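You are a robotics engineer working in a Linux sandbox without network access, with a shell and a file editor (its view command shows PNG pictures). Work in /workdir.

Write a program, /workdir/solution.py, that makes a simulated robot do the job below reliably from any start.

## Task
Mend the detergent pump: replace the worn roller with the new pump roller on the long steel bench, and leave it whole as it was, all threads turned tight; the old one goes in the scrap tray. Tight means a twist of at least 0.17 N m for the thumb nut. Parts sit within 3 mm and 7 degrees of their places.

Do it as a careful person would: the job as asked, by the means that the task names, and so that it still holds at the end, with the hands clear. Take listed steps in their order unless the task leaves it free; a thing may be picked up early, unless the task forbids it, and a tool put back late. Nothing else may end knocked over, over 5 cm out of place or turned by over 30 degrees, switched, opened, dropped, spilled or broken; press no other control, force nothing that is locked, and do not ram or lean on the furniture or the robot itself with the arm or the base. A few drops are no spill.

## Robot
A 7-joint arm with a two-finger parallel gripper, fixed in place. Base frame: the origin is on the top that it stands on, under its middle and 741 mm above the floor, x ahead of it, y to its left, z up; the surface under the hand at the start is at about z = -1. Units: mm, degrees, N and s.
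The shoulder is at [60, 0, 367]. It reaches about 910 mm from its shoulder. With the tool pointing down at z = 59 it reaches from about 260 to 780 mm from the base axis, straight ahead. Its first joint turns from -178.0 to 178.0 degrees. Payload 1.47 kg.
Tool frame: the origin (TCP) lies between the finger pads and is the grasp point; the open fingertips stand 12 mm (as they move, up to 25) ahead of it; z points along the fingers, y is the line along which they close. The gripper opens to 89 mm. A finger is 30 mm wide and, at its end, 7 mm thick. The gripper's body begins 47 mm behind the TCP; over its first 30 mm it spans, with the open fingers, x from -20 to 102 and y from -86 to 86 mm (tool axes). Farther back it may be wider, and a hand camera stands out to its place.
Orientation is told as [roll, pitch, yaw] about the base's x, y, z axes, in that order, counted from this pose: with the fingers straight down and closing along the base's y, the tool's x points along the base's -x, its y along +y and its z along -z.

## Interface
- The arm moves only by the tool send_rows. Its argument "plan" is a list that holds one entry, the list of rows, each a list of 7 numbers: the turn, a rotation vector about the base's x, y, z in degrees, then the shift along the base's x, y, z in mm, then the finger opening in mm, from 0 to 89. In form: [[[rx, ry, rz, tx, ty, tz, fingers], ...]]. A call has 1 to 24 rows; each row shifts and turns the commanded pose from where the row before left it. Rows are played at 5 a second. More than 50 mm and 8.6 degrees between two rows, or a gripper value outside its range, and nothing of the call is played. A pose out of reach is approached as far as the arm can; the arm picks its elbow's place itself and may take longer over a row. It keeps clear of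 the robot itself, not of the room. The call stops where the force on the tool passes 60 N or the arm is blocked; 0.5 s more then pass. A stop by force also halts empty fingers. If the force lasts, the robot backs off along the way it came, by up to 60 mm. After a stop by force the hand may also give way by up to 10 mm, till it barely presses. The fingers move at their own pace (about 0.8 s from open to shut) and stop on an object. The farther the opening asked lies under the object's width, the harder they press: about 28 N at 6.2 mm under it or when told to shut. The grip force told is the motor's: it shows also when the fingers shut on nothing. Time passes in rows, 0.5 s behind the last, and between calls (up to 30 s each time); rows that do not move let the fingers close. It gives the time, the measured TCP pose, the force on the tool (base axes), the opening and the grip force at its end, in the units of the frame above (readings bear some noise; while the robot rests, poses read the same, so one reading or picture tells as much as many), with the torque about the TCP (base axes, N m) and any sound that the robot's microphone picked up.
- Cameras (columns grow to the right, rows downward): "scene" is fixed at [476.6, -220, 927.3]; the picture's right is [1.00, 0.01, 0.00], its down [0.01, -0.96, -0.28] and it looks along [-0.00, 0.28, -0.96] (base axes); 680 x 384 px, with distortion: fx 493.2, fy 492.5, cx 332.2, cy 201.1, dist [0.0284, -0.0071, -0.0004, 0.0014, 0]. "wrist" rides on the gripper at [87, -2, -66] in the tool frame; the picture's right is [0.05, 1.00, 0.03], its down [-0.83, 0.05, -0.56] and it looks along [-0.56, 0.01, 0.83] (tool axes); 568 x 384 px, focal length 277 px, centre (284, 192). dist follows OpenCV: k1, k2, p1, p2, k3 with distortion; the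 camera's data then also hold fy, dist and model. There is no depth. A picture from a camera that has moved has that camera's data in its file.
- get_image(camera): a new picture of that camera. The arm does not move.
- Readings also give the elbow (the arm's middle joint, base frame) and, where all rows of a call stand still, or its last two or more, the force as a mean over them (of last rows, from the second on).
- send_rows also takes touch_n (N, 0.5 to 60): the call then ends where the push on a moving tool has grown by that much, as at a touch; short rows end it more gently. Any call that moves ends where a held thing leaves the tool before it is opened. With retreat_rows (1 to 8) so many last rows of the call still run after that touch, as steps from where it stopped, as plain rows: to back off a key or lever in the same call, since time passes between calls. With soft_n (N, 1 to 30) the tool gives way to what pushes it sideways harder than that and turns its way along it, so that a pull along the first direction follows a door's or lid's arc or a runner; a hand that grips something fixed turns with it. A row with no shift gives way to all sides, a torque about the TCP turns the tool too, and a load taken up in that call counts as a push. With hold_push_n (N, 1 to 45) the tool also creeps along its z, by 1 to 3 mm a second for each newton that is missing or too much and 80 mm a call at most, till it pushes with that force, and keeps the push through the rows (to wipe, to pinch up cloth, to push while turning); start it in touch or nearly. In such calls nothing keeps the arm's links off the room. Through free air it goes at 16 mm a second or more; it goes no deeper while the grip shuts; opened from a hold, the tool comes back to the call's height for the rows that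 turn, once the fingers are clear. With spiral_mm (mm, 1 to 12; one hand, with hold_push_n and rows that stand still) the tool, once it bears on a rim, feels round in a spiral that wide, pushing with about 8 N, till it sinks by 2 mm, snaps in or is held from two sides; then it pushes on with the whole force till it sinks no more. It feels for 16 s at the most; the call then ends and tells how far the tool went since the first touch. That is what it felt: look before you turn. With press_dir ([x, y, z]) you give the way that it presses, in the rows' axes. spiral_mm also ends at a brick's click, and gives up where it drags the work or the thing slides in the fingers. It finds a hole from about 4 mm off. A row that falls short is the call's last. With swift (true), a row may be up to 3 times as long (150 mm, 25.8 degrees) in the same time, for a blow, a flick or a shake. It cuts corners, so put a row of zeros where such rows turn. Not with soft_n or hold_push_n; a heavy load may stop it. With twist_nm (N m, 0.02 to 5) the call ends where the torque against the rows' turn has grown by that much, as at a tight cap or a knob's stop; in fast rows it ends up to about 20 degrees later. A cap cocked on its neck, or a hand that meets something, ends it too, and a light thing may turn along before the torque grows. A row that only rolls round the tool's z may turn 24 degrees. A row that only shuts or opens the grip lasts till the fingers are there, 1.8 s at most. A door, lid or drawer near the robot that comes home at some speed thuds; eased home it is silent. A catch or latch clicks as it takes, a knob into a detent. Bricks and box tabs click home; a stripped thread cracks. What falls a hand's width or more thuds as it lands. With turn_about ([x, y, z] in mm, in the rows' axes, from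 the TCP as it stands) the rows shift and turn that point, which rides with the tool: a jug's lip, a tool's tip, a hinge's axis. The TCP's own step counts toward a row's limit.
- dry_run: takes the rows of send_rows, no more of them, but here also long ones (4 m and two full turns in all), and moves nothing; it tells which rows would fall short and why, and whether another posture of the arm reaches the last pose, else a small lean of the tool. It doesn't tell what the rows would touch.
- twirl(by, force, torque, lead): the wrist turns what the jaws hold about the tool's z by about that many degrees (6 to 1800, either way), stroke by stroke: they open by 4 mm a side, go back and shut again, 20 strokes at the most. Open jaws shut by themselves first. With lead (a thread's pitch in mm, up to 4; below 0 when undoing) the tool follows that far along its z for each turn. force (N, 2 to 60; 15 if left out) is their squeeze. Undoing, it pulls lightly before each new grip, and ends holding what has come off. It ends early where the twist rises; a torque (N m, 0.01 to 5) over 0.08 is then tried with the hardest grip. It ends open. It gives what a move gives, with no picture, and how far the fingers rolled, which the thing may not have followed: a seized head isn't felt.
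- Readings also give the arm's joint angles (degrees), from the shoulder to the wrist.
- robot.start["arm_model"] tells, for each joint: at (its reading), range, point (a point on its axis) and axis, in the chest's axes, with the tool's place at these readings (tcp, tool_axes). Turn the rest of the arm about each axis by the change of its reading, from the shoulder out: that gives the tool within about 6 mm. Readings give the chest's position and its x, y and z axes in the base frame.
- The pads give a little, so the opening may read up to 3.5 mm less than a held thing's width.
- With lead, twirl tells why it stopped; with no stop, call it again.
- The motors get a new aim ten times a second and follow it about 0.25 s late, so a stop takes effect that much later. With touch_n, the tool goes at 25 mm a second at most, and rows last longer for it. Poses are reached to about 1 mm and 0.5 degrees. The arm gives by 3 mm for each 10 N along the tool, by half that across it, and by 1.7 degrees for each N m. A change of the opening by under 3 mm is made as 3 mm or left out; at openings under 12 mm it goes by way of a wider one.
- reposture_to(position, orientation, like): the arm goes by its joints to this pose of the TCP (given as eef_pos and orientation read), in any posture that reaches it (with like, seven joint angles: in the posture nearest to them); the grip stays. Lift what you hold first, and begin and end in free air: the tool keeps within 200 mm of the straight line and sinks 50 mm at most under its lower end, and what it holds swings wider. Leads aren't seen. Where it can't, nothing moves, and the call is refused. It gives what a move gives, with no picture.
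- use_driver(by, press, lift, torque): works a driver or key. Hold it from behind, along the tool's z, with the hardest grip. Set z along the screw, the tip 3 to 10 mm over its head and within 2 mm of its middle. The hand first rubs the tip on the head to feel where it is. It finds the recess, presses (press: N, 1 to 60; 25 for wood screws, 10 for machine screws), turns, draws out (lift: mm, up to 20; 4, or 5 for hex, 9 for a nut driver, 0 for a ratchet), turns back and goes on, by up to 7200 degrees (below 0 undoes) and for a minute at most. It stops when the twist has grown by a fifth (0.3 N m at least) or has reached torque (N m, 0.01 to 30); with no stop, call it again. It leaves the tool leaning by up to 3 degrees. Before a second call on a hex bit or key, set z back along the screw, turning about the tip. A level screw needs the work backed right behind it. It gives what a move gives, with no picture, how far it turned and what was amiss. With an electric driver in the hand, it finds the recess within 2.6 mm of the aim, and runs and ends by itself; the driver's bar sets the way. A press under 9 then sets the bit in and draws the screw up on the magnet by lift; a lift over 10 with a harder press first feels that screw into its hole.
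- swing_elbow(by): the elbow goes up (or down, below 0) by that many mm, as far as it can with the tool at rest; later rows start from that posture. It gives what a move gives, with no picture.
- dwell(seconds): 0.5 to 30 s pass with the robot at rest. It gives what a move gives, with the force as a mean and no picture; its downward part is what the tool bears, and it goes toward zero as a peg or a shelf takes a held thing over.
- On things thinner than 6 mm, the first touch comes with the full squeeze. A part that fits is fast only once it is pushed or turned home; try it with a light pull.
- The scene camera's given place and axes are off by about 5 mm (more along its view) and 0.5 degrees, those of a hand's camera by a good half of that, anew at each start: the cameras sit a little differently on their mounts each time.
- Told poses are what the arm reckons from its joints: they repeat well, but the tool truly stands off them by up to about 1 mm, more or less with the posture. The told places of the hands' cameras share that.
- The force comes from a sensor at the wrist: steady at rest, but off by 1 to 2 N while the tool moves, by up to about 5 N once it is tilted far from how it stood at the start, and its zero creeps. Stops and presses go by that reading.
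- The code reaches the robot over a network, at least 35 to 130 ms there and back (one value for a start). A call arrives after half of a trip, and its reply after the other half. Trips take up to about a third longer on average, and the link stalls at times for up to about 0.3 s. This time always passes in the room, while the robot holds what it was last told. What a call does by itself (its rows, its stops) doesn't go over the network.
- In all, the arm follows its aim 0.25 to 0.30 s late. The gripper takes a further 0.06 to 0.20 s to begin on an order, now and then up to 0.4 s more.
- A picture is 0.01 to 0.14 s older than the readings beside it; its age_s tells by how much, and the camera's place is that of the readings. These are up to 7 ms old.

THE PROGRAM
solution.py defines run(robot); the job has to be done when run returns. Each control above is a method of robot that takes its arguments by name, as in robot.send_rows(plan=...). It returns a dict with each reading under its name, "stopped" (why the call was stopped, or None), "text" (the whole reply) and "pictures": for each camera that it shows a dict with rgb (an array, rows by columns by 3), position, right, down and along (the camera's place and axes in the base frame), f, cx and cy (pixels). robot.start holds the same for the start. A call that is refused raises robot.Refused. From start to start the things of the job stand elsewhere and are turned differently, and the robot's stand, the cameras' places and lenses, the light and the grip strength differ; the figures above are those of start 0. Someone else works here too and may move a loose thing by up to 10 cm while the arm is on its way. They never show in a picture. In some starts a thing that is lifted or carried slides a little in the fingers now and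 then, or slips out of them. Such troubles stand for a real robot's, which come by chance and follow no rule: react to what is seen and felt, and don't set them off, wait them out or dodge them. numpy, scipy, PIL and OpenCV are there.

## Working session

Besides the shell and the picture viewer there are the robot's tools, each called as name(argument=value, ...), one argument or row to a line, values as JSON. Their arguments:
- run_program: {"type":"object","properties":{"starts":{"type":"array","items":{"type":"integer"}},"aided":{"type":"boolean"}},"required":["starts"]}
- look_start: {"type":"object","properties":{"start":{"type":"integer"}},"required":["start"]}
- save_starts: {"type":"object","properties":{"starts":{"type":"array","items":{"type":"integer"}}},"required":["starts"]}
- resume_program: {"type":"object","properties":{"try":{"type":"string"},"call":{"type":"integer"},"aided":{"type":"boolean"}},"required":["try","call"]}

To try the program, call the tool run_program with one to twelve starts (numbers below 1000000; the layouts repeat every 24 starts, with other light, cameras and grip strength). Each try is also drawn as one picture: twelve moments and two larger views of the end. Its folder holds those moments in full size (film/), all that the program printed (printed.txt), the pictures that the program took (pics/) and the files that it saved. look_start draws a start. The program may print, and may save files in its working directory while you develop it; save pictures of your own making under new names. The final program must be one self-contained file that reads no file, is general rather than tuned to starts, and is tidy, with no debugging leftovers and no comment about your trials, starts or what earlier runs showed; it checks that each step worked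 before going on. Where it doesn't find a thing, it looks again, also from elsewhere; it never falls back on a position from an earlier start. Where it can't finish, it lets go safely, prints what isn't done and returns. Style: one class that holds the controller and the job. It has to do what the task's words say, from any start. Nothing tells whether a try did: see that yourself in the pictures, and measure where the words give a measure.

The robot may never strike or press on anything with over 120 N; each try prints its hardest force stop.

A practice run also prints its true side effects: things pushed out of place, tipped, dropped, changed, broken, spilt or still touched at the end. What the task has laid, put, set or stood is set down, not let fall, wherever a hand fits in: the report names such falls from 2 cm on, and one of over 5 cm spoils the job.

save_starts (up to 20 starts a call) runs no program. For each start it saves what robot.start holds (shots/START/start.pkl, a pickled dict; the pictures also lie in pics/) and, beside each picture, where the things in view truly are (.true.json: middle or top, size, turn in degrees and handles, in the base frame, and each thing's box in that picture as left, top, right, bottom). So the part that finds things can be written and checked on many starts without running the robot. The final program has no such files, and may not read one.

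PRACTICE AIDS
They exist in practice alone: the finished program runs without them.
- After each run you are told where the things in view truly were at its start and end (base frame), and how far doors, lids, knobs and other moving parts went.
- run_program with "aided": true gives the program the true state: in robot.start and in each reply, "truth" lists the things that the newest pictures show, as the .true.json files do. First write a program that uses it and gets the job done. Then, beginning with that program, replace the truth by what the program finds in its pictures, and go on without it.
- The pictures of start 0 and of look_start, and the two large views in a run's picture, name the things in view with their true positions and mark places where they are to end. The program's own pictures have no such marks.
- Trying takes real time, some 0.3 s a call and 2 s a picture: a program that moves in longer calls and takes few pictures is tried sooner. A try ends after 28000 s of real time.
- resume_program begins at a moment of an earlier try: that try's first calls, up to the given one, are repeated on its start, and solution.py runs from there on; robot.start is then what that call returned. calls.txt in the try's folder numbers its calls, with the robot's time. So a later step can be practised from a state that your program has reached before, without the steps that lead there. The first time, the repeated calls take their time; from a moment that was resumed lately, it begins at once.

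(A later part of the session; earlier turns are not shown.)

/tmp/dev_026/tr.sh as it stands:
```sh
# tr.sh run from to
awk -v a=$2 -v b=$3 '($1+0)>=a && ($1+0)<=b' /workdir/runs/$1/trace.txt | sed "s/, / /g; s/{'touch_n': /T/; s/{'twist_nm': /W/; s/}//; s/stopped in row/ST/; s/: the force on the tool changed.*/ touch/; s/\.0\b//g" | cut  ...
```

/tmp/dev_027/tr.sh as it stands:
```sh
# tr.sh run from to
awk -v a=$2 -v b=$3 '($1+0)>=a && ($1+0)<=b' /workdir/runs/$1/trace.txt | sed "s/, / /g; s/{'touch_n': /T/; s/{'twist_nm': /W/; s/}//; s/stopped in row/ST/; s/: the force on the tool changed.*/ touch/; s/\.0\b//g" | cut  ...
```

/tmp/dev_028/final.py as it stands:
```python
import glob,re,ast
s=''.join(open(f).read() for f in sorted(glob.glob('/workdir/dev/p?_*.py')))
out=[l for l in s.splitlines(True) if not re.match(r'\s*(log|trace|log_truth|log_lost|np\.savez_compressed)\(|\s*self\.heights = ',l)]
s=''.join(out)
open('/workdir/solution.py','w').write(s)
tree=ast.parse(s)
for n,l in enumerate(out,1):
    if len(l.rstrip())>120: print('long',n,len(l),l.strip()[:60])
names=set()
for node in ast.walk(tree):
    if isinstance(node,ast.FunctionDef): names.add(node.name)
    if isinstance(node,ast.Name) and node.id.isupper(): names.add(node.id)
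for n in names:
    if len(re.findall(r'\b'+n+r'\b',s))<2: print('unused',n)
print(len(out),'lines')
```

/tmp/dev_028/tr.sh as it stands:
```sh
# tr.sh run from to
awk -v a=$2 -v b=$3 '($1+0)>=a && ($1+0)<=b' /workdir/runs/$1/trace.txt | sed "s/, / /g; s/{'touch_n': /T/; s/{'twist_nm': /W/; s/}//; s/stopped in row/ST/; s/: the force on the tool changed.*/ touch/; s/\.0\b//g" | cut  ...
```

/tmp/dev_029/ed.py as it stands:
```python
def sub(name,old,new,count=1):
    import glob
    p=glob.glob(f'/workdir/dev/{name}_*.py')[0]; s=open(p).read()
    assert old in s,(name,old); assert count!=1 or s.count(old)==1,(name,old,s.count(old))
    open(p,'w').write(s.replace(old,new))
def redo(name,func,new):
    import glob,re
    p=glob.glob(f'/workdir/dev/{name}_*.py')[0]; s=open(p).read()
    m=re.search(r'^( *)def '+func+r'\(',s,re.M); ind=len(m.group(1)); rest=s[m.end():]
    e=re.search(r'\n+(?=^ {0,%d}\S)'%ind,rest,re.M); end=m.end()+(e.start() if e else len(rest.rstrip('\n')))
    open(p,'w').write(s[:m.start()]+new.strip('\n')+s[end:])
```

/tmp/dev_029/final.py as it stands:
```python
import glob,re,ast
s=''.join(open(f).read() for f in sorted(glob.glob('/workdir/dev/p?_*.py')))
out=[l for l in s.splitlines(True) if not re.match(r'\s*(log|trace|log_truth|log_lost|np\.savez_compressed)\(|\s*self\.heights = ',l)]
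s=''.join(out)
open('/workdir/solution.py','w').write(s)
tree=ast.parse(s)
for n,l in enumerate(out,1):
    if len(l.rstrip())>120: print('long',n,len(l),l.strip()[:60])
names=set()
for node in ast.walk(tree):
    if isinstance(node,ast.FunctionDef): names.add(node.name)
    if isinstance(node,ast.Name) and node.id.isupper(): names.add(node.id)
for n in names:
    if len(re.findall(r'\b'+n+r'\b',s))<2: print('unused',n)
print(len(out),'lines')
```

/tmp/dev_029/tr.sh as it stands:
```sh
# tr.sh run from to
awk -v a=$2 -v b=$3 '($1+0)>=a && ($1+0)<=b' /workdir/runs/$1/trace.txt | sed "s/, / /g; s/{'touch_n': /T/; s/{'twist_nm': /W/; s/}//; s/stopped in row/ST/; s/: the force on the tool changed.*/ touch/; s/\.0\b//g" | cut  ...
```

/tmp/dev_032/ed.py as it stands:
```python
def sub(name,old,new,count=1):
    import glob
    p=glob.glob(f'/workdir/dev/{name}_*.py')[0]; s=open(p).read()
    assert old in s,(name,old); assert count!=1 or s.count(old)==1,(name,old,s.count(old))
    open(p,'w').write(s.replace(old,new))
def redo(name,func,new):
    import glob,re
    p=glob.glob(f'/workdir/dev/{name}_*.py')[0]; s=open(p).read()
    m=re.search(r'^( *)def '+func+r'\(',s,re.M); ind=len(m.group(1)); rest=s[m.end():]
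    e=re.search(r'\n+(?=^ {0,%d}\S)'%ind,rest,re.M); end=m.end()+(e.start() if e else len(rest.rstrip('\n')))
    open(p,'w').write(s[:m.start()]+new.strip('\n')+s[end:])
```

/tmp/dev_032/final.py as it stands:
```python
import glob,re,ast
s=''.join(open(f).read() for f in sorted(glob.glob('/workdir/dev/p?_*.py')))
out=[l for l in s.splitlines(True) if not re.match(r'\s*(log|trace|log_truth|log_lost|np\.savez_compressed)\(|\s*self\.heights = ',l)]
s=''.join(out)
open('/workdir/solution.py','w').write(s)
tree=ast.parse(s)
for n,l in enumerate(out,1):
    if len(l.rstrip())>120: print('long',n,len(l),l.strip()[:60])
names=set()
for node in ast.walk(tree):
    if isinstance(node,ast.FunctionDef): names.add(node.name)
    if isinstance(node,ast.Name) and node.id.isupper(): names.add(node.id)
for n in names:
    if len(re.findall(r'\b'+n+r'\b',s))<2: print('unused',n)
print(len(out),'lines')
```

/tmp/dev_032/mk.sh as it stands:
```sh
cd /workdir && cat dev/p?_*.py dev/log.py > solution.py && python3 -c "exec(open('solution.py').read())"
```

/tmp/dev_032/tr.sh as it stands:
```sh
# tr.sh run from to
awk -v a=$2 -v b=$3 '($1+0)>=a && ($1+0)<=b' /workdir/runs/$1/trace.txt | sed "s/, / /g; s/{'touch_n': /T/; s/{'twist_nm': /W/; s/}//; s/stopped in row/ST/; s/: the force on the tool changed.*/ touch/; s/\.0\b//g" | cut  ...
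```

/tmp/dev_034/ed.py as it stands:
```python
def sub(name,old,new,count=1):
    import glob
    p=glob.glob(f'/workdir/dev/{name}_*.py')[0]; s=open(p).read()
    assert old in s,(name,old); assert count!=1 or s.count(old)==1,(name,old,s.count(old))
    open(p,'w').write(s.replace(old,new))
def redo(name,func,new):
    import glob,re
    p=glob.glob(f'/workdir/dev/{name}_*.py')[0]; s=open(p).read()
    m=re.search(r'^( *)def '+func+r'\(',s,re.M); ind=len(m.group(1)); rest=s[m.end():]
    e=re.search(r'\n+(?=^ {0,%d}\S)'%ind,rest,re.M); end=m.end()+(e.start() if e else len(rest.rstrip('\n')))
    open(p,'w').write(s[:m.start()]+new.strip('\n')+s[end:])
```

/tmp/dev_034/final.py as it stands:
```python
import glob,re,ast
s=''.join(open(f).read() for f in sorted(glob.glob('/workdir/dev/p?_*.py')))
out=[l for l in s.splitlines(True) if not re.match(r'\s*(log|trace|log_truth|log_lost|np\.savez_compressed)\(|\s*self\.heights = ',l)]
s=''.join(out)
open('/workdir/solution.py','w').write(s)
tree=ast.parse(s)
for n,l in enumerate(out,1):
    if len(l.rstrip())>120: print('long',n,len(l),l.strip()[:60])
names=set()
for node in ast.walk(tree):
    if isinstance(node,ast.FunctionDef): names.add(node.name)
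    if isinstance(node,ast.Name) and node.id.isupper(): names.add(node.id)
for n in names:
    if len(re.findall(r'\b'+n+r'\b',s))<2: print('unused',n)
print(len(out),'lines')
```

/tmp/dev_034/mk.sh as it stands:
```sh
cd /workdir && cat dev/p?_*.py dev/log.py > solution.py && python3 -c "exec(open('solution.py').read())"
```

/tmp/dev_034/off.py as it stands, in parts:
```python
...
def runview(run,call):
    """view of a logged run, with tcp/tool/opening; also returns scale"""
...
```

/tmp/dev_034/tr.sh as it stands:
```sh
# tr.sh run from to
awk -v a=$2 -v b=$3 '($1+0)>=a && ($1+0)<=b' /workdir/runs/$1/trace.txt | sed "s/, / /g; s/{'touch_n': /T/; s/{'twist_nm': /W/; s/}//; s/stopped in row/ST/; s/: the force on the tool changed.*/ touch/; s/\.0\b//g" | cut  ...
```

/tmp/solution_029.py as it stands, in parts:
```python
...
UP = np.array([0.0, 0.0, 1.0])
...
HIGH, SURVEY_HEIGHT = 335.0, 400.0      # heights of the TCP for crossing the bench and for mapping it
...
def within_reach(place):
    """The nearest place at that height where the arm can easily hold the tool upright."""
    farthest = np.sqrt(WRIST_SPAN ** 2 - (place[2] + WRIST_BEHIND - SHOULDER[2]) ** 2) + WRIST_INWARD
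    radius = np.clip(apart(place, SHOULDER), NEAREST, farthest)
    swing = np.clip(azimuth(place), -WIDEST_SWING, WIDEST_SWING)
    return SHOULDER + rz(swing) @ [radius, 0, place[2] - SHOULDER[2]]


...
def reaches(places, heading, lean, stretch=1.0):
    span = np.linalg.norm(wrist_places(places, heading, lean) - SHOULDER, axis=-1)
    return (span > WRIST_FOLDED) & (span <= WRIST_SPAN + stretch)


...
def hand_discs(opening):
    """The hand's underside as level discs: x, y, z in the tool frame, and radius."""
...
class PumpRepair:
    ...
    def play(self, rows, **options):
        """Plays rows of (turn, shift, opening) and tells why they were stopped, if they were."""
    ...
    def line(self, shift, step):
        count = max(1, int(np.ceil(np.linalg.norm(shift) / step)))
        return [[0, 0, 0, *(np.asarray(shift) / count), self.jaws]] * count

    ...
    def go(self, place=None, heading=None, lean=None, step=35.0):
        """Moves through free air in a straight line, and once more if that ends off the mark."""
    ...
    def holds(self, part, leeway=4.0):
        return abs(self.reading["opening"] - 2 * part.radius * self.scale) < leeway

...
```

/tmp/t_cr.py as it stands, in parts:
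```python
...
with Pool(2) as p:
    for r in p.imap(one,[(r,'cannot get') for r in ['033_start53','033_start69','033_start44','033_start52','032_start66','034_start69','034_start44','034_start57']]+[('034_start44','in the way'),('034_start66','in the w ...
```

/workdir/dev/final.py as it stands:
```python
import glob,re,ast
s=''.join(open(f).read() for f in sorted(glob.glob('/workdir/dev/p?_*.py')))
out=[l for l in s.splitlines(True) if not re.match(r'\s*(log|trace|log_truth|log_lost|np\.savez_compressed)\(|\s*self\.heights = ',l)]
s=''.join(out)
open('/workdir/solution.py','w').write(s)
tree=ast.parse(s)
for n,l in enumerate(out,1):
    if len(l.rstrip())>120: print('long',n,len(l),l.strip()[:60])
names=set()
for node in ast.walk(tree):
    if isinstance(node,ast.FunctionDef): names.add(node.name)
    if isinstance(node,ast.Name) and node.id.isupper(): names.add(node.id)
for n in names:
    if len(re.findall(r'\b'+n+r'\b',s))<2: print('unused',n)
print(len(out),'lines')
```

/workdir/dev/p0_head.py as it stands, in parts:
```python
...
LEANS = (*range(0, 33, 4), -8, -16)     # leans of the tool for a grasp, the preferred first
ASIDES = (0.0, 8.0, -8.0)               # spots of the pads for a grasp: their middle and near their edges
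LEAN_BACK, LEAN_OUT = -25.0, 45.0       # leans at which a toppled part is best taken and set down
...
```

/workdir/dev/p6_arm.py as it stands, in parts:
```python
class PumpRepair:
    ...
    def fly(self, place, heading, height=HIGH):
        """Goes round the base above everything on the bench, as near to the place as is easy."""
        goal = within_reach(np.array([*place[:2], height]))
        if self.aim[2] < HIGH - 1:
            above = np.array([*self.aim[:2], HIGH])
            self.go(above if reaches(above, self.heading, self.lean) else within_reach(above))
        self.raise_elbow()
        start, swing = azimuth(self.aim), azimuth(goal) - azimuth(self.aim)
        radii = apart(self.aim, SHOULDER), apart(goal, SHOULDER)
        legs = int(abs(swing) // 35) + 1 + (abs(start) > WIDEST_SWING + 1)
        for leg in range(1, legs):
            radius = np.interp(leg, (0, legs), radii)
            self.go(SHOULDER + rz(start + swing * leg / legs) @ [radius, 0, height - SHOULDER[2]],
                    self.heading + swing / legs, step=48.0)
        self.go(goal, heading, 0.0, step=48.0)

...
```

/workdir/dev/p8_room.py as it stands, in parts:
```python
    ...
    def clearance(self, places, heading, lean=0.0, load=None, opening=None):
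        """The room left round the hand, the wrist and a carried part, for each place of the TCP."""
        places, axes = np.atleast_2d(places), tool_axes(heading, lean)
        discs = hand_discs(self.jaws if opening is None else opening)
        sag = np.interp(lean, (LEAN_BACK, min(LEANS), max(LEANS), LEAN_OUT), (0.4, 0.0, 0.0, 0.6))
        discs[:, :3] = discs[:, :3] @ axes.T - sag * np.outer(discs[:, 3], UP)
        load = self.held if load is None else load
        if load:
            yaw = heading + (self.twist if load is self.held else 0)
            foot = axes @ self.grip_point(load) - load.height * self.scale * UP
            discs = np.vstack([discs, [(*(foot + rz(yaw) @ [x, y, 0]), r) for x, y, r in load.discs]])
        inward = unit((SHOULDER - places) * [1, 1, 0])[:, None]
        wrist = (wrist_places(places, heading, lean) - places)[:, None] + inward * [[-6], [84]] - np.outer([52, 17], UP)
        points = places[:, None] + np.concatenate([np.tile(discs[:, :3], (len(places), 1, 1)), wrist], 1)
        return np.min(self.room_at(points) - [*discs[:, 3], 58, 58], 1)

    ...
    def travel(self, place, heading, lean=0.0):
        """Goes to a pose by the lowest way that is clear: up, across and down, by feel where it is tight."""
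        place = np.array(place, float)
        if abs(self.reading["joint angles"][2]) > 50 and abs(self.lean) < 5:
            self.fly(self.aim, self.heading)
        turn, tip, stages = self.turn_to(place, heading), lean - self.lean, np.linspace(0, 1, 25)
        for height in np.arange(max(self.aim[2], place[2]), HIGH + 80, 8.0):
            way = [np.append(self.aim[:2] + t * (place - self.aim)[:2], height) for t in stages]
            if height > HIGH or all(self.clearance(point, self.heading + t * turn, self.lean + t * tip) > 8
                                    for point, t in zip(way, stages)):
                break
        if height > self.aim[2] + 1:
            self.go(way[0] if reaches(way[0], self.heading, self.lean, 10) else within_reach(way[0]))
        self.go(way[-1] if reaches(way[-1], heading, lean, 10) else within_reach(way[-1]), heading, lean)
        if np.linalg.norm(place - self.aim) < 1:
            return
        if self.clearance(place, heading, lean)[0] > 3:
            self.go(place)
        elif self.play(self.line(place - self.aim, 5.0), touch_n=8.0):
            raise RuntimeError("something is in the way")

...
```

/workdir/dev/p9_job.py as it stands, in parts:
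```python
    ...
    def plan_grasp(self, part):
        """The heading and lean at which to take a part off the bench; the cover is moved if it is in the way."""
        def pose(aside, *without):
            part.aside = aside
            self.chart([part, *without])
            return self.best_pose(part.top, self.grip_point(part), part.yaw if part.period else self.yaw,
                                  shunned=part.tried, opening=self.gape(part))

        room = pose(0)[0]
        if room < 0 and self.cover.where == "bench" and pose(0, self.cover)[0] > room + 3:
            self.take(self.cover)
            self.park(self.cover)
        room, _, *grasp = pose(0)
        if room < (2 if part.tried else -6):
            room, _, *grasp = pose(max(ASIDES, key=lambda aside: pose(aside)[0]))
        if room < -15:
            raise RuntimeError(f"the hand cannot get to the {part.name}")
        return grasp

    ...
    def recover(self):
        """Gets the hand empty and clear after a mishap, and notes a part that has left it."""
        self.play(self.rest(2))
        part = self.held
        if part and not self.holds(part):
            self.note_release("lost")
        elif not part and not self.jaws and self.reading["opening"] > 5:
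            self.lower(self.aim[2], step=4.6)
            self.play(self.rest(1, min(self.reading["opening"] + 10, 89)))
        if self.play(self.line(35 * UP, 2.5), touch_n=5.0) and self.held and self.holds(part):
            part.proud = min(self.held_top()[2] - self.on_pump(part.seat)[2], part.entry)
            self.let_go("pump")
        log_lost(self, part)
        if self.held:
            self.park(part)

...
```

```bash
cd /workdir && sh dev/tr.sh 035_start56 128 191 | sed 's/ T -\?0[.0-9]* g/ g/' | cut -c1-165 | grep -v " n1 \[0 0 0 0\]"; grep -v "^see\|^pump" runs/035_start56/log.txt | awk '/@12[0-9]|@1[3-8][0-9]/' | cut -c1-120
```

```text
128 pic [369.3 -364 25.7] [-0.1 -0.1 38.9] 25.4
129 t202 n4 [0 0 0 10] 0 T30 > [369.2 -363 36.3] e [-0 0.2 0.2] o [-0.1 -0.1 38.9] F [-0.3 0.3 -0.1] g 25.4 j [-39 35 -9 125 15 21 80] 
130 t203 n4 [0 0 0 119.6] 0  > [368.9 -362.8 155.7] e [-0.3 0.4 0] o [-0.1 -0.1 38.9] F [-0.1 0.3 -0.1] g 25.4 j [-33 18 -16 127 8 37 86] 
131 t205 n5 [0 88.9 141.3 0] 0  > [457.6 -222.3 155.8] e [-0.5 -0.4 0.1] o [-0.3 28.3 38.7] F [-0.8 0.4 0.3] g 25.4 j [-3 24 -17 118 -21 56 136] 
132 t206 n3 [0 0 0 -72] 0  > [457.9 -222.2 83.8] e [-0.2 -0.3 0.1] o [0 28 38.8] F [-0.9 0.3 0.3] g 25.4 j [-4 34 -16 117 -20 47 138] 
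134 t210 n8 [0 0 0 0] 36  > [458.3 -221.1 83.5] e [0.2 0.8 -0.2] o [0.1 27.9 38.9] F [-0.3 2.9 -0.3] g 35.9 j [-4 34 -16 117 -20 47 138] 
135 t210 n2 [0 0 0 60] 36  > [457.6 -222.3 143.5] e [-0.5 -0.4 -0.2] o [0 28 38.8] F [-0.8 -0.3 0.6] g 35.9 j [-3 26 -18 118 -20 54 136] 
136 pic [457.6 -222.3 143.5] [0 28 38.8] 35.9
137 pic [457.6 -222.3 143.5] [0 28 38.8] 35.9
138 t212 n6 [0 0 0 191.3] 36  > [458.3 -221.7 334.9] e [0.2 0.2 -0.1] o [0 28 38.9] F [-1.2 0.2 0.3] g 35.9 j [0 9 -19 107 -21 81 128] 
139 t216 n15 [111.4 -29.9 11.9 0] 36  > [428.3 -210.1 334.7] e [0.1 -0.1 -0.3] o [0 0 150.5] F [-0.4 -0.3 -0.3] g 35.9 j [6 -11 -34 125 -7 64 5] 
141 pic [428.4 -210.2 334.8] [0 0 150.4] 35.9
142 t220 n9 [70 26.1 -14.8 0] 36  > [454.3 -224.8 335.1] e [-0 -0 0.1] o [0 -0.1 -139.4] F [-0.2 0.5 -0.1] g 35.9 j [10 -4 -39 119 -3 64 -68] 
144 pic [454.1 -224.6 335] [0 -0.1 -139.5] 35.9
145 t225 n9 [69.7 -57.8 -17.4 0] 41  > [396.1 -242.7 335.2] e [-0.4 -0.5 0.2] o [0.2 -0.1 -69.9] F [-0.3 0.3 -0.2] g 41.3 j [12 -15 -44 127 -12 64 -136] 
146 t228 n8 [0 0 0 -271.2] 41  > [396.2 -242.2 63.2] e [-0.3 -0 -0.6] o [-0.1 0 -70.1] F [-0.6 0.1 0] g 41.3 j [-6 27 -26 138 33 21 -170] 
147 t229 n4 [0 0.3 0 -17.4] 41 T6 > [397 -241.9 45.7] e [0.2 0.3 -0.7] o [-0.1 0 -70.1] F [-0.3 0.1 -0.2] g 41.3 j [-14 29 -17 138 29 17 -167] 
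148 t230 n4 [0 -0.5 -0.3 -15.9] 41 T6 > [396.7 -242.6 30.6] e [0.4 -0.1 0.1] o [0 0 -70.1] F [-0.1 0.1 -0.2] g 41.3 j [-21 30 -11 137 23 14 -163] 
149 t234 n12 [0 0 0 -14] 41 T3 > [396.4 -242.9 17.4] e [0.1 -0.4 0.9] o [0 0 -70.1] F [-0.1 0.2 -0.1] g 41.3 j [-26 33 -6 137 18 11 -159] ST 12 touch
150 t234 n1 [0 0 0 1.5] 41  > [396.2 -242.9 18.4] e [-0.1 -0.4 -0.5] o [0 0 -70.1] F [-0.3 0.3 -0.2] g 41.3 j [-26 32 -6 137 18 11 -159] 
152 t237 n2 [0 0 0 45] 0  > [396.3 -242.7 63.9] e [-0 -0.2 0] o [0 0 -70.1] F [-0.3 0 -0.4] g 25.4 j [-23 24 -11 139 14 18 -156] 
153 t238 n1 [0 0 0 9.9] 0  > [395.3 -242.3 72.9] e [-1 0.2 -0.9] o [0 0 -70.1] F [-0.5 0.3 -0.3] g 25.4 j [-22 22 -11 140 13 19 -155] 
154 t242 n19 [-146.8 -44.6 -149.6 0] 0  > [351.9 -392.9 74.2] e [0.2 -0.8 0.4] o [-0.1 0.1 143.2] F [-0.3 0.4 0.1] g 25.4 j [-15 38 -38 121 42 34 -46] 
155 t244 n8 [0 0 0 -34] 0 T3 > [352.2 -391.7 39.6] e [0.5 0.4 -0.2] o [-0.1 0.1 143.4] F [0.1 0.4 -0.1] g 25.4 j [-18 43 -33 120 46 31 -49] 
156 t249 n24 [0 0 0 -28] 0 T3 > [351.6 -392.4 21.9] e [-0.1 -0.3 10.1] o [-0.1 0.1 143.4] F [-0.5 0.7 0.6] g 25.4 j [-19 46 -32 118 49 30 -51] ST 18 touch
157 t250 n4 [0 0 0 1.5] 36  > [350.4 -393.6 23] e [-1.3 -1.5 -0.4] o [0 0.1 143.2] F [-1.7 -1.6 -0.3] g 35.5 j [-19 46 -32 118 49 30 -51] 
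158 t252 n4 [0 0 0 45] 36  > [351.5 -391.4 68.2] e [-0.2 0.7 -0.2] o [-0.1 0.1 143.4] F [-0.3 0.5 -0.5] g 36.3 j [-15 39 -37 121 44 34 -47] 
160 t255 n8 [0 0 0 266.6] 36  > [351.1 -392.1 335.5] e [-0.6 -0 0.5] o [-0.1 0.2 143.4] F [0 0.4 -0.2] g 36.3 j [8 7 -64 112 7 65 -22] 
161 pic [350.7 -392.5 335.2] [-0.1 0 143.2] 36.3
162 t258 n3 [-16.8 -23.2 29.4 -0.2] 36  > [327.7 -362.6 335.1] e [0.2 0.5 0.1] o [-0.1 0.2 126.6] F [-0.6 0.7 -0.6] g 36.3 j [-48 -4 -5 120 0 64 0] 
164 pic [327.9 -363 335.3] [-0.1 0.1 126.7] 36.3
165 t262 n9 [70 17.8 -24.2 0] 36  > [345.8 -387.1 335] e [0.5 0.2 0] o [0.2 0.4 -163.4] F [-0.4 0.3 -0.2] g 36.3 j [-47 2 -7 114 1 64 -71] 
167 pic [345.6 -387 335] [0.2 0.4 -163.5] 36.3
168 t267 n11 [-76.4 0.8 -2.5 0] 36  > [346.3 -389.1 335.5] e [0.2 0.7 0.5] o [-0.3 -24.7 120.2] F [-0.3 -0.4 -0.6] g 36.3 j [-49 24 -8 83 5 98 3] 
169 t269 n8 [0 0 0 -269.9] 36  > [346.1 -389.2 64.8] e [0 0.6 -0.3] o [-0.3 -24.8 120.3] F [-0.3 0.1 -0.7] g 36.3 j [-49 45 -7 97 8 64 0] 
170 t271 n4 [0 -0.1 -0.6 -17.7] 36 T6 > [346.3 -390 47.9] e [0.3 0.4 0.5] o [-0.3 -24.8 120.4] F [-0.2 0.2 -0.3] g 36.3 j [-49 47 -7 96 8 62 0] 
171 t272 n4 [0 -0.3 0.2 -16.8] 36 T6 > [346.1 -389.2 42.7] e [0.4 1 12.1] o [-0.4 -24.8 120.5] F [-0.5 0.5 0.2] g 36.3 j [-50 47 -6 96 7 62 0] ST 3 touch
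172 t273 n2 [0 0 0 0] 36  > [346 -389.4 42.7] e [0.1 0.9 0] o [-0.4 -24.8 120.5] F [-2.2 1.7 0.8] g 35.9 j [-50 48 -6 96 7 62 0] 
173 t276 n14 [0 0 0 35] 36 T5 > [346.3 -390 78.1] e [0.4 0.3 0.4] o [-0.3 -24.7 120.4] F [-0.6 -0.3 -0.2] g 36.3 j [-50 43 -6 97 7 65 0] 
174 pic [346.3 -390 78.1] [-0.3 -24.7 120.4] 36.3
175 pic [346.3 -390 78.1] [-0.3 -24.7 120.4] 36.3
176 t279 n8 [0 0 0 257.3] 36  > [346.3 -389.5 335.7] e [0.4 0.8 0.7] o [-0.1 -24.7 120.2] F [-0.3 -0.3 -0.1] g 36.3 j [-48 24 -9 82 5 98 3] 
177 t280 n4 [6.3 -18.2 25.8 0] 36  > [327.9 -363.5 334.9] e [0.2 1 -0.1] o [-0.1 0.2 126.7] F [-0.4 -0.1 -0.3] g 36.3 j [-45 -4 -8 120 0 64 0] 
179 pic [327.9 -364 335.1] [-0.1 0.2 126.6] 36.3
180 t284 n9 [70 17.8 -24.2 0] 36  > [345.8 -388.1 335.5] e [0.3 0.6 0.5] o [0 0.1 -163.3] F [-0.3 0.4 -0.2] g 36.3 j [-44 2 -10 113 1 65 -71] 
182 pic [345.7 -388 335.5] [0 0.1 -163.5] 36.3
183 pic [345.7 -388 335.5] [0 0.1 -163.5] 36.3
184 pic [345.7 -388 335.5] [0 0.1 -163.5] 36.3
185 t289 n10 [-77.4 0.7 0 0] 52  > [346.2 -388.5 335.1] e [-0 0.2 0.1] o [0 0.1 119] F [-0.1 0.4 0.2] g 52.3 j [-42 2 -12 113 0 65 7] 
186 t292 n9 [0 0 0 -283.8] 52  > [350.8 -386.4 56.6] e [4.6 2.3 5.4] o [-0.7 0.3 119.7] F [0.6 6.8 12.4] g 54.2 j [-47 32 -6 125 10 23 0] 
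187 t293 n2 [0 0 0 0] 52  > [350.7 -386.5 56.4] e [4.5 2.2 5.2] o [-1 0.4 119.8] F [0.8 7.1 12.6] g 54.2 j [-47 32 -6 125 10 23 0] 
188 t294 n1 [-0.9 -4.5 -2.3 -5.2] 52  > [339.3 -391.1 44.6] e [-6.9 -2.3 -6.6] o [1 -0.3 118.1] F [-3.1 -0.3 -0.6] g 51.9 j [-46 34 -8 124 9 23 2] 
189 t296 n2 [0 0 0 0] 52  > [339.1 -391.2 44.6] e [-7.1 -2.4 -6.6] o [1.1 -0.3 118.2] F [-3.4 -0.3 -0.2] g 51.9 j [-46 34 -8 124 9 23 2] 
190 t296 n2 [0 0 0 0] 52  > [339.1 -391.2 44.6] e [0 0 0] o [1.1 -0.3 118.2] F [-3.4 -0.3 -0.2] g 51.9 j [-46 34 -8 124 9 23 2] 
191 t300 n14 [0 0 0 35] 52 T5 > [342.4 -390.3 81.2] e [3.3 0.9 1.6] o [0.9 -0.2 118.4] F [-0.2 0.5 -0.3] g 52.3 j [-44 29 -9 125 8 27 3] 
over thumb nut 0.84 [-0.17, 0.1, -0.0] 0.0 @121
  true hold thumb nut [-1.13, 0.38, 22.7] tilt 0 lean 0 turn [11] @128
grip thumb nut [-0.67, 0.0, 10.78, 0.0] 0.7 [-0.03, 0.21, 0.0, -0.0, -0.0] 0.74 [-0.03, 0.25, -0.16, -1.91, -0.0] @128
pose room 7.81 [-92.44, 20.35, 80.0] -79.96 28.02 @129
DROP thumb nut [] @137
pose room 1.57 [-97.06, -40.22, 10.0] 171.14 0 @144
turn up 180 146.36 0 aside -8.0 skew 110 @144
pose room 35.0 [-2.6, -153.86, 20.03] 24.33 -0.01 @152
release [345.27, -387.27, 13.85] 16.81 -0.01 @152
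REPOSTURE -63.9 [-48.8, 3.3, -4.9, 111.6, 0.4, 65.1, -17.0] @161
pose room 35.0 [-1.23, -154.35, 10.0] 1.14 -25.0 @167
turn up 180 -6.3 -25.0 aside 0 skew -60 @167
MISHAP locate something is in the way [346.1, -389.2, 42.7] 36.3 @171
truth [] @175
AFTER None bench [((-10, -57, 105), 0, -103), ((0, -154, 9), 180, -85)] @184
pose room 35.0 [-0.86, -153.79, 20.03] 0.0 0 @184
pose room 35.0 [-0.86, -153.79, 20.03] 0.0 0 @184
MISHAP take the arm did not get where it should [339.1, -391.2, 44.6] 51.9 @189
```

```bash
cd /workdir && sh dev/tr.sh 035_start51 113 130 | sed 's/ T -\?0[.0-9]* g/ g/' | cut -c1-165
```

```text
113 t168 n2 [0 0 0 49.4] 0  > [239.9 507.2 90.3] e [-0.5 -0.6 0.3] o [-0.1 0.1 145.9] F [-0.2 -0.3 0.1] g 25.2 j [87 36 -17 112 17 35 93] 
114 t172 n14 [110 3.2 68.4 0] 0  > [243.5 575.8 90] e [-0.1 -0.4 0] o [0 8.4 -104.2] F [-0.2 -0.4 0] g 25.2 j [65 41 8 104 -9 28 2] 
115 t175 n14 [110 3.1 68.5 0] 0  > [246.6 644.3 89.6] e [-0.1 -0.4 -0.4] o [0 16.8 5.9] F [0 0 0] g 25.2 j [52 72 37 53 -22 70 -109] 
116 t176 n1 [0 0 0 0] 36  > [247 644.6 90] e [0.3 -0.1 0] o [0 16.7 5.9] F [0 -0.3 0.2] g 36.4 j [52 72 37 52 -22 70 -109] 
117 t178 n8 [0 0 0 0] 36  > [247 644.5 90] e [0.3 -0.2 0] o [0 16.7 5.9] F [0 -0.4 0.3] g 36.4 j [52 72 37 52 -22 70 -109] 
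118 t180 n2 [0 0 0 60] 36  > [246.3 644.3 149.5] e [-0.4 -0.4 -0.5] o [0 16.7 5.9] F [-0.2 -0.6 -0.1] g 36.4 j [51 66 38 53 -20 75 -108] 
119 pic [246.3 644.3 149.5] [0 16.7 5.9] 36.4
120 pic [246.3 644.3 149.5] [0 16.7 5.9] 36.4
121 t182 n6 [0 -1.4 -4.9 185] 36  > [245 638.7 314] e [-0.3 -1.1 -21] o [0.1 16.6 6] F [0 -0.4 0.3] g 36.4 j [60 63 38 26 -18 101 -108] 
122 t182 n2 [0 0 0 0] 36  > [245 638.6 313.7] e [-0.3 -1.2 -21.3] o [0.1 16.7 6] F [0 -0.3 0.2] g 36.4 j [59 63 38 26 -18 101 -108] 
123 t183 n1 [-0.1 0.3 1.2 21.3] 36  > [244.7 637.9 317] e [-0.6 -1.9 -18] o [0.1 16.7 6] F [0 -0.4 0.3] g 36.4 j [60 64 38 25 -18 102 -108] 
124 t184 n2 [0 0 0 0] 36  > [244.8 638 317.1] e [-0.5 -1.8 -17.9] o [0.1 16.7 6] F [0 -0.3 0.3] g 36.4 j [60 64 38 25 -18 102 -108] 
125 t185 n2 [0 0 0 0] 36  > [244.8 638 317.1] e [0 0 0] o [0.1 16.7 6] F [0 -0.4 0.3] g 36.4 j [60 64 38 25 -18 102 -108] 
126 t187 n14 [0 0 0 35] 36 T5 > [244.3 635.8 323.8] e [-0.5 -2.2 -28.3] o [0 16.6 5.9] F [0.1 -0.3 0.1] g 36.4 j [62 64 36 22 -16 104 -109] 
127 t188 n2 [0 0 0 0] 36  > [244.2 635.8 323.9] e [-0.1 0 0.1] o [0 16.7 5.9] F [0 -0.3 0.2] g 36.4 j [61 64 36 22 -16 104 -109] 
128 t190 n14 [0 0 0 35] 36 T5 > [243.3 633.7 336] e [-1 -2.1 -22.8] o [0.2 16.6 5.5] F [-0.1 -0.2 0.3] g 36.4 j [63 60 20 25 -2 102 -111] 
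129 t191 n2 [0 0 0 0] 36  > [243.3 633.7 336] e [0 0 0] o [0.2 16.6 5.5] F [-0.1 -0.3 0.4] g 36.4 j [63 60 20 25 -2 102 -111] 
130 t192 n14 [0 0 0 35] 36 T5 > [242.6 631.5 342.4] e [-0.7 -2.2 -28.6] o [0.3 16.6 5.5] F [0 -0.3 0.1] g 36.4 j [64 62 20 21 -2 105 -111] 
```

```bash
cd /workdir && grep -n "def runview" -A14 dev/off.py | head -30; python3 - <<'E'
exec(open('/workdir/dev/off.py').read())
ims=[np.clip(runview('035_start56',k)['rgb'],0,255).astype(np.uint8) for k in (144,167,175,182)]
cv2.imwrite('/tmp/v.png',np.vstack([np.hstack(ims[:2]),np.hstack(ims[2:])])[...,::-1])
E
```

```text
39:def runview(run,call):
40-    """view of a logged run, with tcp/tool/opening; also returns scale"""
41-    sh,o,yaw,sc,fix=logline('/workdir/runs/'+run,'closed')[:5]
42-    l=[l for l in open(f'/workdir/runs/{run}/trace.txt') if l.startswith(f'{call} pic')][0]
43-    pos,ori,op=[ast.literal_eval(t) for t in re.findall(r'\[[^\]]*\]|-?[\d.]+',l.split('pic')[1])]
44-    v=make_view(load(picfile(run,call)),np.array(fix)); v['tcp']=np.array(pos); v['tool']=Rot.from_euler('xyz',ori,degrees=True).as_matrix()@FINGERS_DOWN
45-    v['hidden']=finger_mask(v,v['tcp'],v['tool'],op); v['scale']=sc; v['origin']=np.array(o); v['yaw']=yaw; v['opening']=op
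46-    return v
```

View /tmp/v.png

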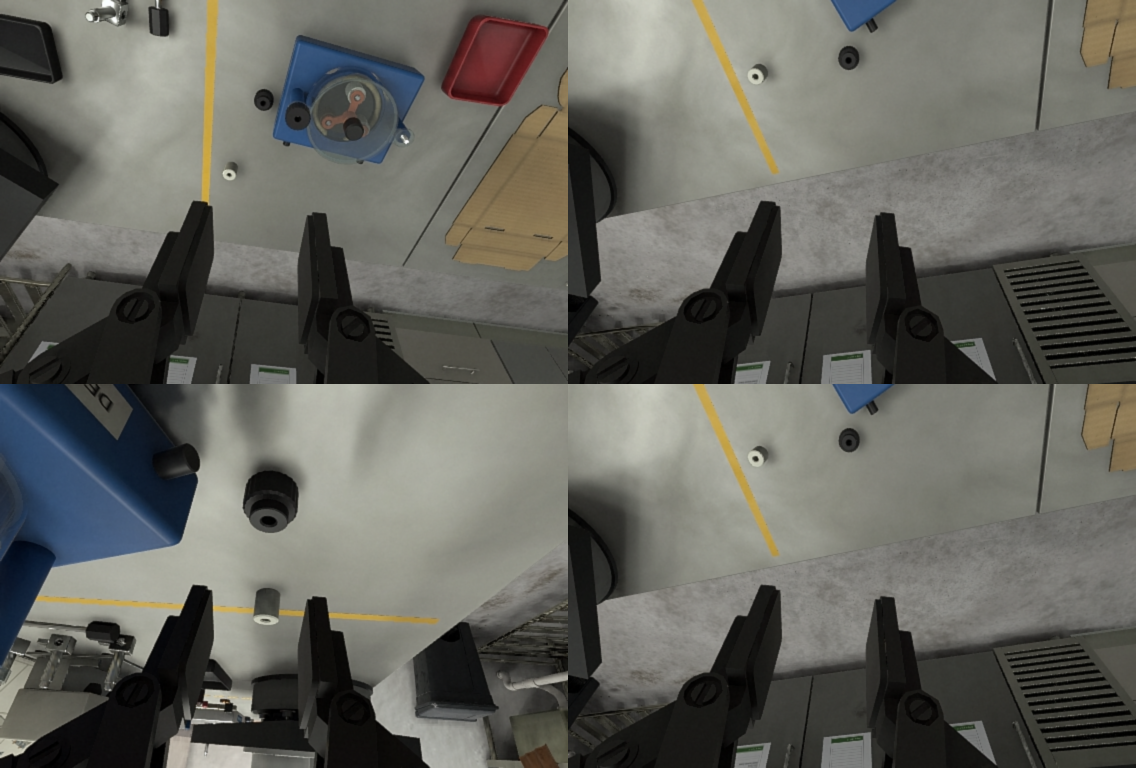

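```bash
cd /workdir && sed -n 150,156p runs/035_start56/calls.txt | cut -c1-150; cat > solution.py <<'E'
import numpy as np
def run(robot):
    for k in range(19):
        r = robot.send_rows(plan=[[[0,0,-146.8/19,-44.6/19,-149.6/19,0,0]]])
        s = ''
        if k % 2 == 0:
            t = robot.get_image(camera='scene').get('truth', [])
            t = t['things'] if isinstance(t, dict) else t
            s = [(x['centre'], x['yaw']) for x in t if x['name'] == 'pump cover']
        print(k, r['eef_pos'], r['orientation'][2], r['wrist_force'], r['ft_torque'], [round(a) for a in r['joint angles']], s)
E
```

```text
150 234.4 s send_rows
151 235.6 s send_rows
152 236.8 s send_rows
153 237.9 s send_rows
154 242.3 s send_rows
155 244.5 s send_rows
156 248.7 s send_rows
```

resume_program(
  try="035_start56",
  call=153,
  aided=true,
)

```text
start 56: the program ran to its end; ended at 254 s after 29 calls; force stops 0; side effects: dose nut1 is still touched; dose nut0 was turned back after it was tightened; picture: runs/036_start56/film.png
truly, at the start (base frame, mm): pump roller middle [285.0, -291.0, 5.0], turned 54.0 degrees; pump roller middle [480.0, -339.0, 52.0], turned -61.0 degrees; pump roller middle [502.0, -304.0, 52.0], turned -61.0 degrees; roller retainer middle [486.0, -313.0, 73.0], turned -61.0 degrees; pump cover middle [481.0, -315.0, 72.0], turned -61.0 degrees; thumb nut middle [451.0, -262.0, 99.0], turned 178.0 degrees; thumb nut middle [511.0, -369.0, 99.0], turned -61.0 degrees; worn roller middle [461.0, -303.0, 52.0], turned -61.0 degrees; scrap tray top [632.0, -400.0, -3.0], turned 128.0 degrees; detergent pump middle [471.0, -321.0, 45.0], turned -61.0 degrees; pizza box left front ear middle [474.0, -656.0, -5.0], turned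 to 0.0 degrees (shut 90.0, open 0.0)
truly, at the end (base frame, mm): pump roller middle [285.0, -291.0, 5.0], turned 54.0 degrees; pump roller middle [486.0, -383.0, 52.0], turned -38.0 degrees; roller retainer middle [480.0, -356.0, 73.0], turned -38.0 degrees; pump cover middle [477.0, -361.0, 72.0], turned -38.0 degrees; thumb nut middle [429.0, -323.0, 99.0], turned -152.0 degrees; thumb nut middle [347.0, -388.0, 57.0], turned -147.0 degrees; worn roller middle [453.0, -358.0, 52.0], turned -38.0 degrees; scrap tray top [632.0, -400.0, -3.0], turned 128.0 degrees; detergent pump middle [471.0, -370.0, 45.0], turned -38.0 degrees; scrap tray middle [632.0, -400.0, 7.0], turned 128.0 degrees; pizza box left side middle [562.0, -591.0, -5.0], turned to 0.0 degrees (shut 90.0, open 0.0); pizza box left front ear middle [474.0, -656.0, -5.0], turned to 0.0 degrees (shut 90.0, open 0.0); pivot pin middle [440.0, -57.0, 0.0], turned -144.0 degrees; pizza box left back ear middle [648.0, -527.0, -5.0], turned to 0.0 degrees (shut 90.0, open 0.0); draw lever middle [357.0, -60.0, 25.0], turned -69.0 degrees; leaflet middle [682.0, -173.0, 126.0], turned -54.0 degrees
truly, parts that move: pizza box left front ear turns from 90 (shut) to 0 (open) degrees: 0 at the start, 0 to 0 on the way, 0 at the end; pizza box left side turns from 90 (shut) to 0 (open) degrees: 0 at the start, 0 to 0 on the way, 0 at the end; pizza box left back ear turns from 90 (shut) to 0 (open) degrees: 0 at the start, 0 to 0 on the way, 0 at the end; pizza box left lid wing turns from 90 (shut) to 0 (open) degrees: 0 at the start, 0 to 0 on the way, 0 at the end
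0 [394.8, -250.7, 73.4] -77.6 [-0.3, 0.6, -0.2] [-0.1, -0.04, 0.0] [-22, 23, -13, 139, 15, 20, -150] [([476.0, -317.0, 72.0], -57.0)]
1 [391.4, -253.3, 73.8] -84.5 [-3.1, 9.6, 3.5] [-0.42, -0.28, 0.44] [-21, 22, -14, 139, 16, 19, -145] 
2 [389.5, -262.8, 74.2] -92.3 [-1.4, 6.0, 2.9] [-0.27, -0.23, 0.27] [-20, 23, -16, 138, 17, 20, -139] [([478.0, -331.0, 72.0], -53.0)]
3 [387.4, -271.0, 74.6] -100.3 [-1.6, 6.6, 4.3] [-0.37, -0.26, 0.3] [-20, 24, -17, 138, 19, 20, -134] 
4 [385.0, -279.7, 74.4] -107.9 [-1.2, 5.5, 3.4] [-0.34, -0.2, 0.2] [-20, 24, -18, 137, 21, 21, -128] [([477.0, -353.0, 72.0], -43.0)]
5 [382.9, -288.3, 75.7] -115.9 [-1.7, 4.9, 4.8] [-0.32, -0.27, 0.17] [-19, 25, -20, 136, 22, 21, -122] 
6 [380.6, -296.8, 76.8] -124.0 [-3.9, 6.8, 8.4] [-0.47, -0.47, 0.21] [-19, 25, -21, 135, 24, 22, -117] [([477.0, -361.0, 72.0], -38.0)]
7 [378.3, -305.6, 73.6] -131.6 [-0.5, 0.3, 0.1] [-0.04, -0.06, 0.01] [-19, 27, -22, 133, 25, 24, -110] 
8 [375.8, -313.7, 73.9] -139.4 [-0.1, 0.6, -0.2] [-0.09, -0.01, 0.01] [-18, 28, -24, 132, 27, 24, -105] [([477.0, -361.0, 72.0], -38.0)]
9 [373.6, -321.7, 73.6] -147.2 [-0.3, 0.3, -0.2] [-0.05, -0.02, 0.0] [-18, 29, -25, 131, 28, 25, -99] 
10 [371.2, -329.7, 74.0] -155.1 [-0.2, 0.6, -0.4] [-0.1, -0.01, 0.0] [-17, 29, -26, 130, 30, 26, -93] [([477.0, -361.0, 72.0], -38.0)]
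11 [368.7, -337.5, 73.3] -162.6 [-0.4, 0.2, -0.1] [-0.03, -0.04, 0.0] [-17, 30, -28, 129, 31, 27, -87] 
12 [366.8, -345.4, 73.4] -170.4 [0.1, 0.2, -0.3] [-0.04, 0.04, 0.0] [-16, 32, -30, 128, 34, 28, -83] [([477.0, -361.0, 72.0], -38.0)]
13 [364.3, -353.0, 73.6] -178.1 [0.1, 0.6, -0.4] [-0.09, 0.03, 0.0] [-15, 33, -32, 127, 36, 29, -77] 
14 [361.9, -360.8, 73.3] 174.2 [0.0, 0.5, -0.7] [-0.09, 0.01, 0.0] [-15, 34, -33, 126, 37, 30, -71] [([477.0, -361.0, 72.0], -38.0)]
15 [359.6, -368.9, 73.6] 166.4 [-0.6, 0.6, -0.1] [-0.09, -0.06, 0.0] [-15, 35, -34, 125, 38, 31, -64] 
16 [357.5, -376.7, 73.4] 158.7 [0.0, 0.4, -0.5] [-0.07, 0.01, 0.0] [-15, 36, -35, 124, 40, 32, -58] [([477.0, -361.0, 72.0], -38.0)]
17 [354.9, -385.1, 74.0] 150.7 [0.2, 0.1, 0.4] [-0.01, 0.04, 0.0] [-15, 37, -37, 122, 41, 33, -52] 
18 [353.0, -392.3, 73.4] 143.1 [-0.1, 0.1, -0.3] [-0.02, -0.01, 0.01] [-14, 38, -38, 121, 42, 34, -46] [([477.0, -361.0, 72.0], -38.0)]
```

```bash
cd /workdir && cp /tmp/solution_029.py solution.py && grep -n "self.rise(" dev/p*.py && python3 - <<'E'
exec(open('/workdir/dev/ed.py').read())
sub('p8','discs = hand_discs(self.jaws if opening is None else opening)','discs = hand_discs(opening or max(self.jaws, self.reading["opening"]))')
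redo('p6','rise','''
    def rise(self, height, stretch=10.0):
        """Goes straight up, drawing in and righting the tool as far as the reach calls for that."""
        above = np.array([*self.aim[:2], height])
        if height > self.aim[2] + 1:
            place = above if reaches(above, self.heading, self.lean, stretch) else within_reach(above)
            self.go(place, lean=self.lean if reaches(place, self.heading, self.lean, stretch) else 0.0)
''')
sub('p6','''        if self.aim[2] < HIGH - 1:
            above = np.array([*self.aim[:2], HIGH])
            self.go(above if reaches(above, self.heading, self.lean) else within_reach(above))
''','''        self.rise(HIGH, 1.0)
''')
sub('p8','''        if height > self.aim[2] + 1:
            self.go(way[0] if reaches(way[0], self.heading, self.lean, 10) else within_reach(way[0]))
''','''        self.rise(height)
''')
sub('p9','''        if self.play(self.line(35 * UP, 2.5), touch_n=5.0) and self.held and self.holds(part):
''','''        caught = self.aim[2] < 200 and self.play(self.line(35 * UP, 2.5), touch_n=5.0)
        if caught and self.held and self.holds(part):
''')
E
cat dev/p7_pump.py | grep -n "jaws\|travel\|rise"
```

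```text
dev/p7_pump.py:106:        self.rise(self.aim[2] + 30)
dev/p9_job.py:293:        self.rise(self.aim[2] + 45)
86:        self.jaws, self.room = 89.0, None
98:            self.travel(above, heading)
101:        self.jaws = 0.0
106:        self.rise(self.aim[2] + 30)
```

```bash
cd /workdir && python3 - <<'E'
exec(open('/workdir/dev/ed.py').read())
sub('p0','ASIDES = (0.0, 8.0, -8.0)               # spots of the pads for a grasp: their middle and near their edges','ASIDES = (0, 8, -8, 12, -12)            # spots of the pads for a grasp, from their middle to their edges')
sub('p9','pose(max(ASIDES, key=lambda aside: pose(aside)[0]))','pose(max(ASIDES, key=lambda aside: min(pose(aside)[0], 3) - 0.3 * abs(aside)))')
E
sed -i "s/('033_start69','room -11.0')\]/('033_start69','room -11.0'),('035_start36','in the way'),('035_start43','cannot get'),('035_start51','cannot get')]/" /tmp/t_cr.py; timeout 500 python3 /tmp/t_cr.py; sh dev/mk.sh
```

```text
033_start53 new roller toppled [-321.   11.   10.] the hand cannot get to the toppled new roller 1.4
033_start69 thumb nut toppled [ -78. -191.   14.] (-1.0, 'skew', 40, 'to pump', 102, 'lean', -25.0, 'aside', 0) 0.8
033_start44 thumb nut toppled [  11. -208.   12.] (4.5, 'skew', 50, 'to pump', 59, 'lean', -16, 'aside', -8) 0.2
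033_start52 thumb nut toppled [ -55. -135.   12.] (-5.8, 'skew', 0, 'to pump', 130, 'lean', -25.0, 'aside', 0) 1.0
032_start66 thumb nut toppled [  86. -190.   13.] (4.8, 'skew', 70, 'to pump', 147, 'lean', -16, 'aside', -8) 0.2
034_start69 thumb nut toppled [-91.  13.  12.] (4.8, 'skew', 60, 'to pump', 175, 'lean', -16, 'aside', -12) 0.3
034_start44 new roller toppled [-161.  -93.    9.] the hand cannot get to the toppled new roller 1.4
034_start57 thumb nut toppled [ 93. -31.  14.] the hand cannot get to the toppled thumb nut 1.4
034_start44 thumb nut toppled [ 11. -74.  19.] (-7.1, 'skew', -80, 'to pump', -94, 'lean', 0, 'aside', -8) 1.5
034_start66 thumb nut toppled [53. 77. 13.] (5.5, 'skew', 130, 'to pump', 68, 'lean', 0, 'aside', -8) 0.2
032_start69 new roller toppled [-79. -82.  10.] (11.2, 'skew', 90, 'to pump', 34, 'lean', 20, 'aside', -12) 0.0
033_start69 new roller bench [-31. -74.  23.] (-1.3, 'skew', 177, 'to pump', -80, 'lean', 4, 'aside', -12) 2.3
035_start36 thumb nut toppled [97. 20. 14.] (-2.8, 'skew', -70, 'to pump', -13, 'lean', -8, 'aside', -8) 0.9
035_start43 new roller toppled [109.  78.  10.] the hand cannot get to the toppled new roller 1.4
035_start51 new roller toppled [94. 23. 10.] the hand cannot get to the toppled new roller 1.3
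```

```bash
cd /workdir && python3 dev/final.py && md5sum solution.py && wc -l solution.py && grep -n "log(\|trace(\|truth\|open(" solution.py; cp solution.py /tmp/solution_037.py; rm -rf /tmp/dev_037; cp -r dev /tmp/dev_037; python3 -m pyflakes solution.py 2>&1 | head -5
```

```text
unused __init__
1635 lines
79fb0e136c022ccb78643ffd56b9fee6  solution.py
1635 solution.py
494:    tones = np.log(view["rgb"] + 5.0)
505:        "white": ramp(light - np.log(around + 5.0), 0.0, 0.3) * ramp(np.ptp(tones, axis=2), 0.35, 0.2),
563:    tones = cv2.GaussianBlur(np.log(view["rgb"] + 20), (0, 0), 0.8)
python3.13: No module named pyflakes
```

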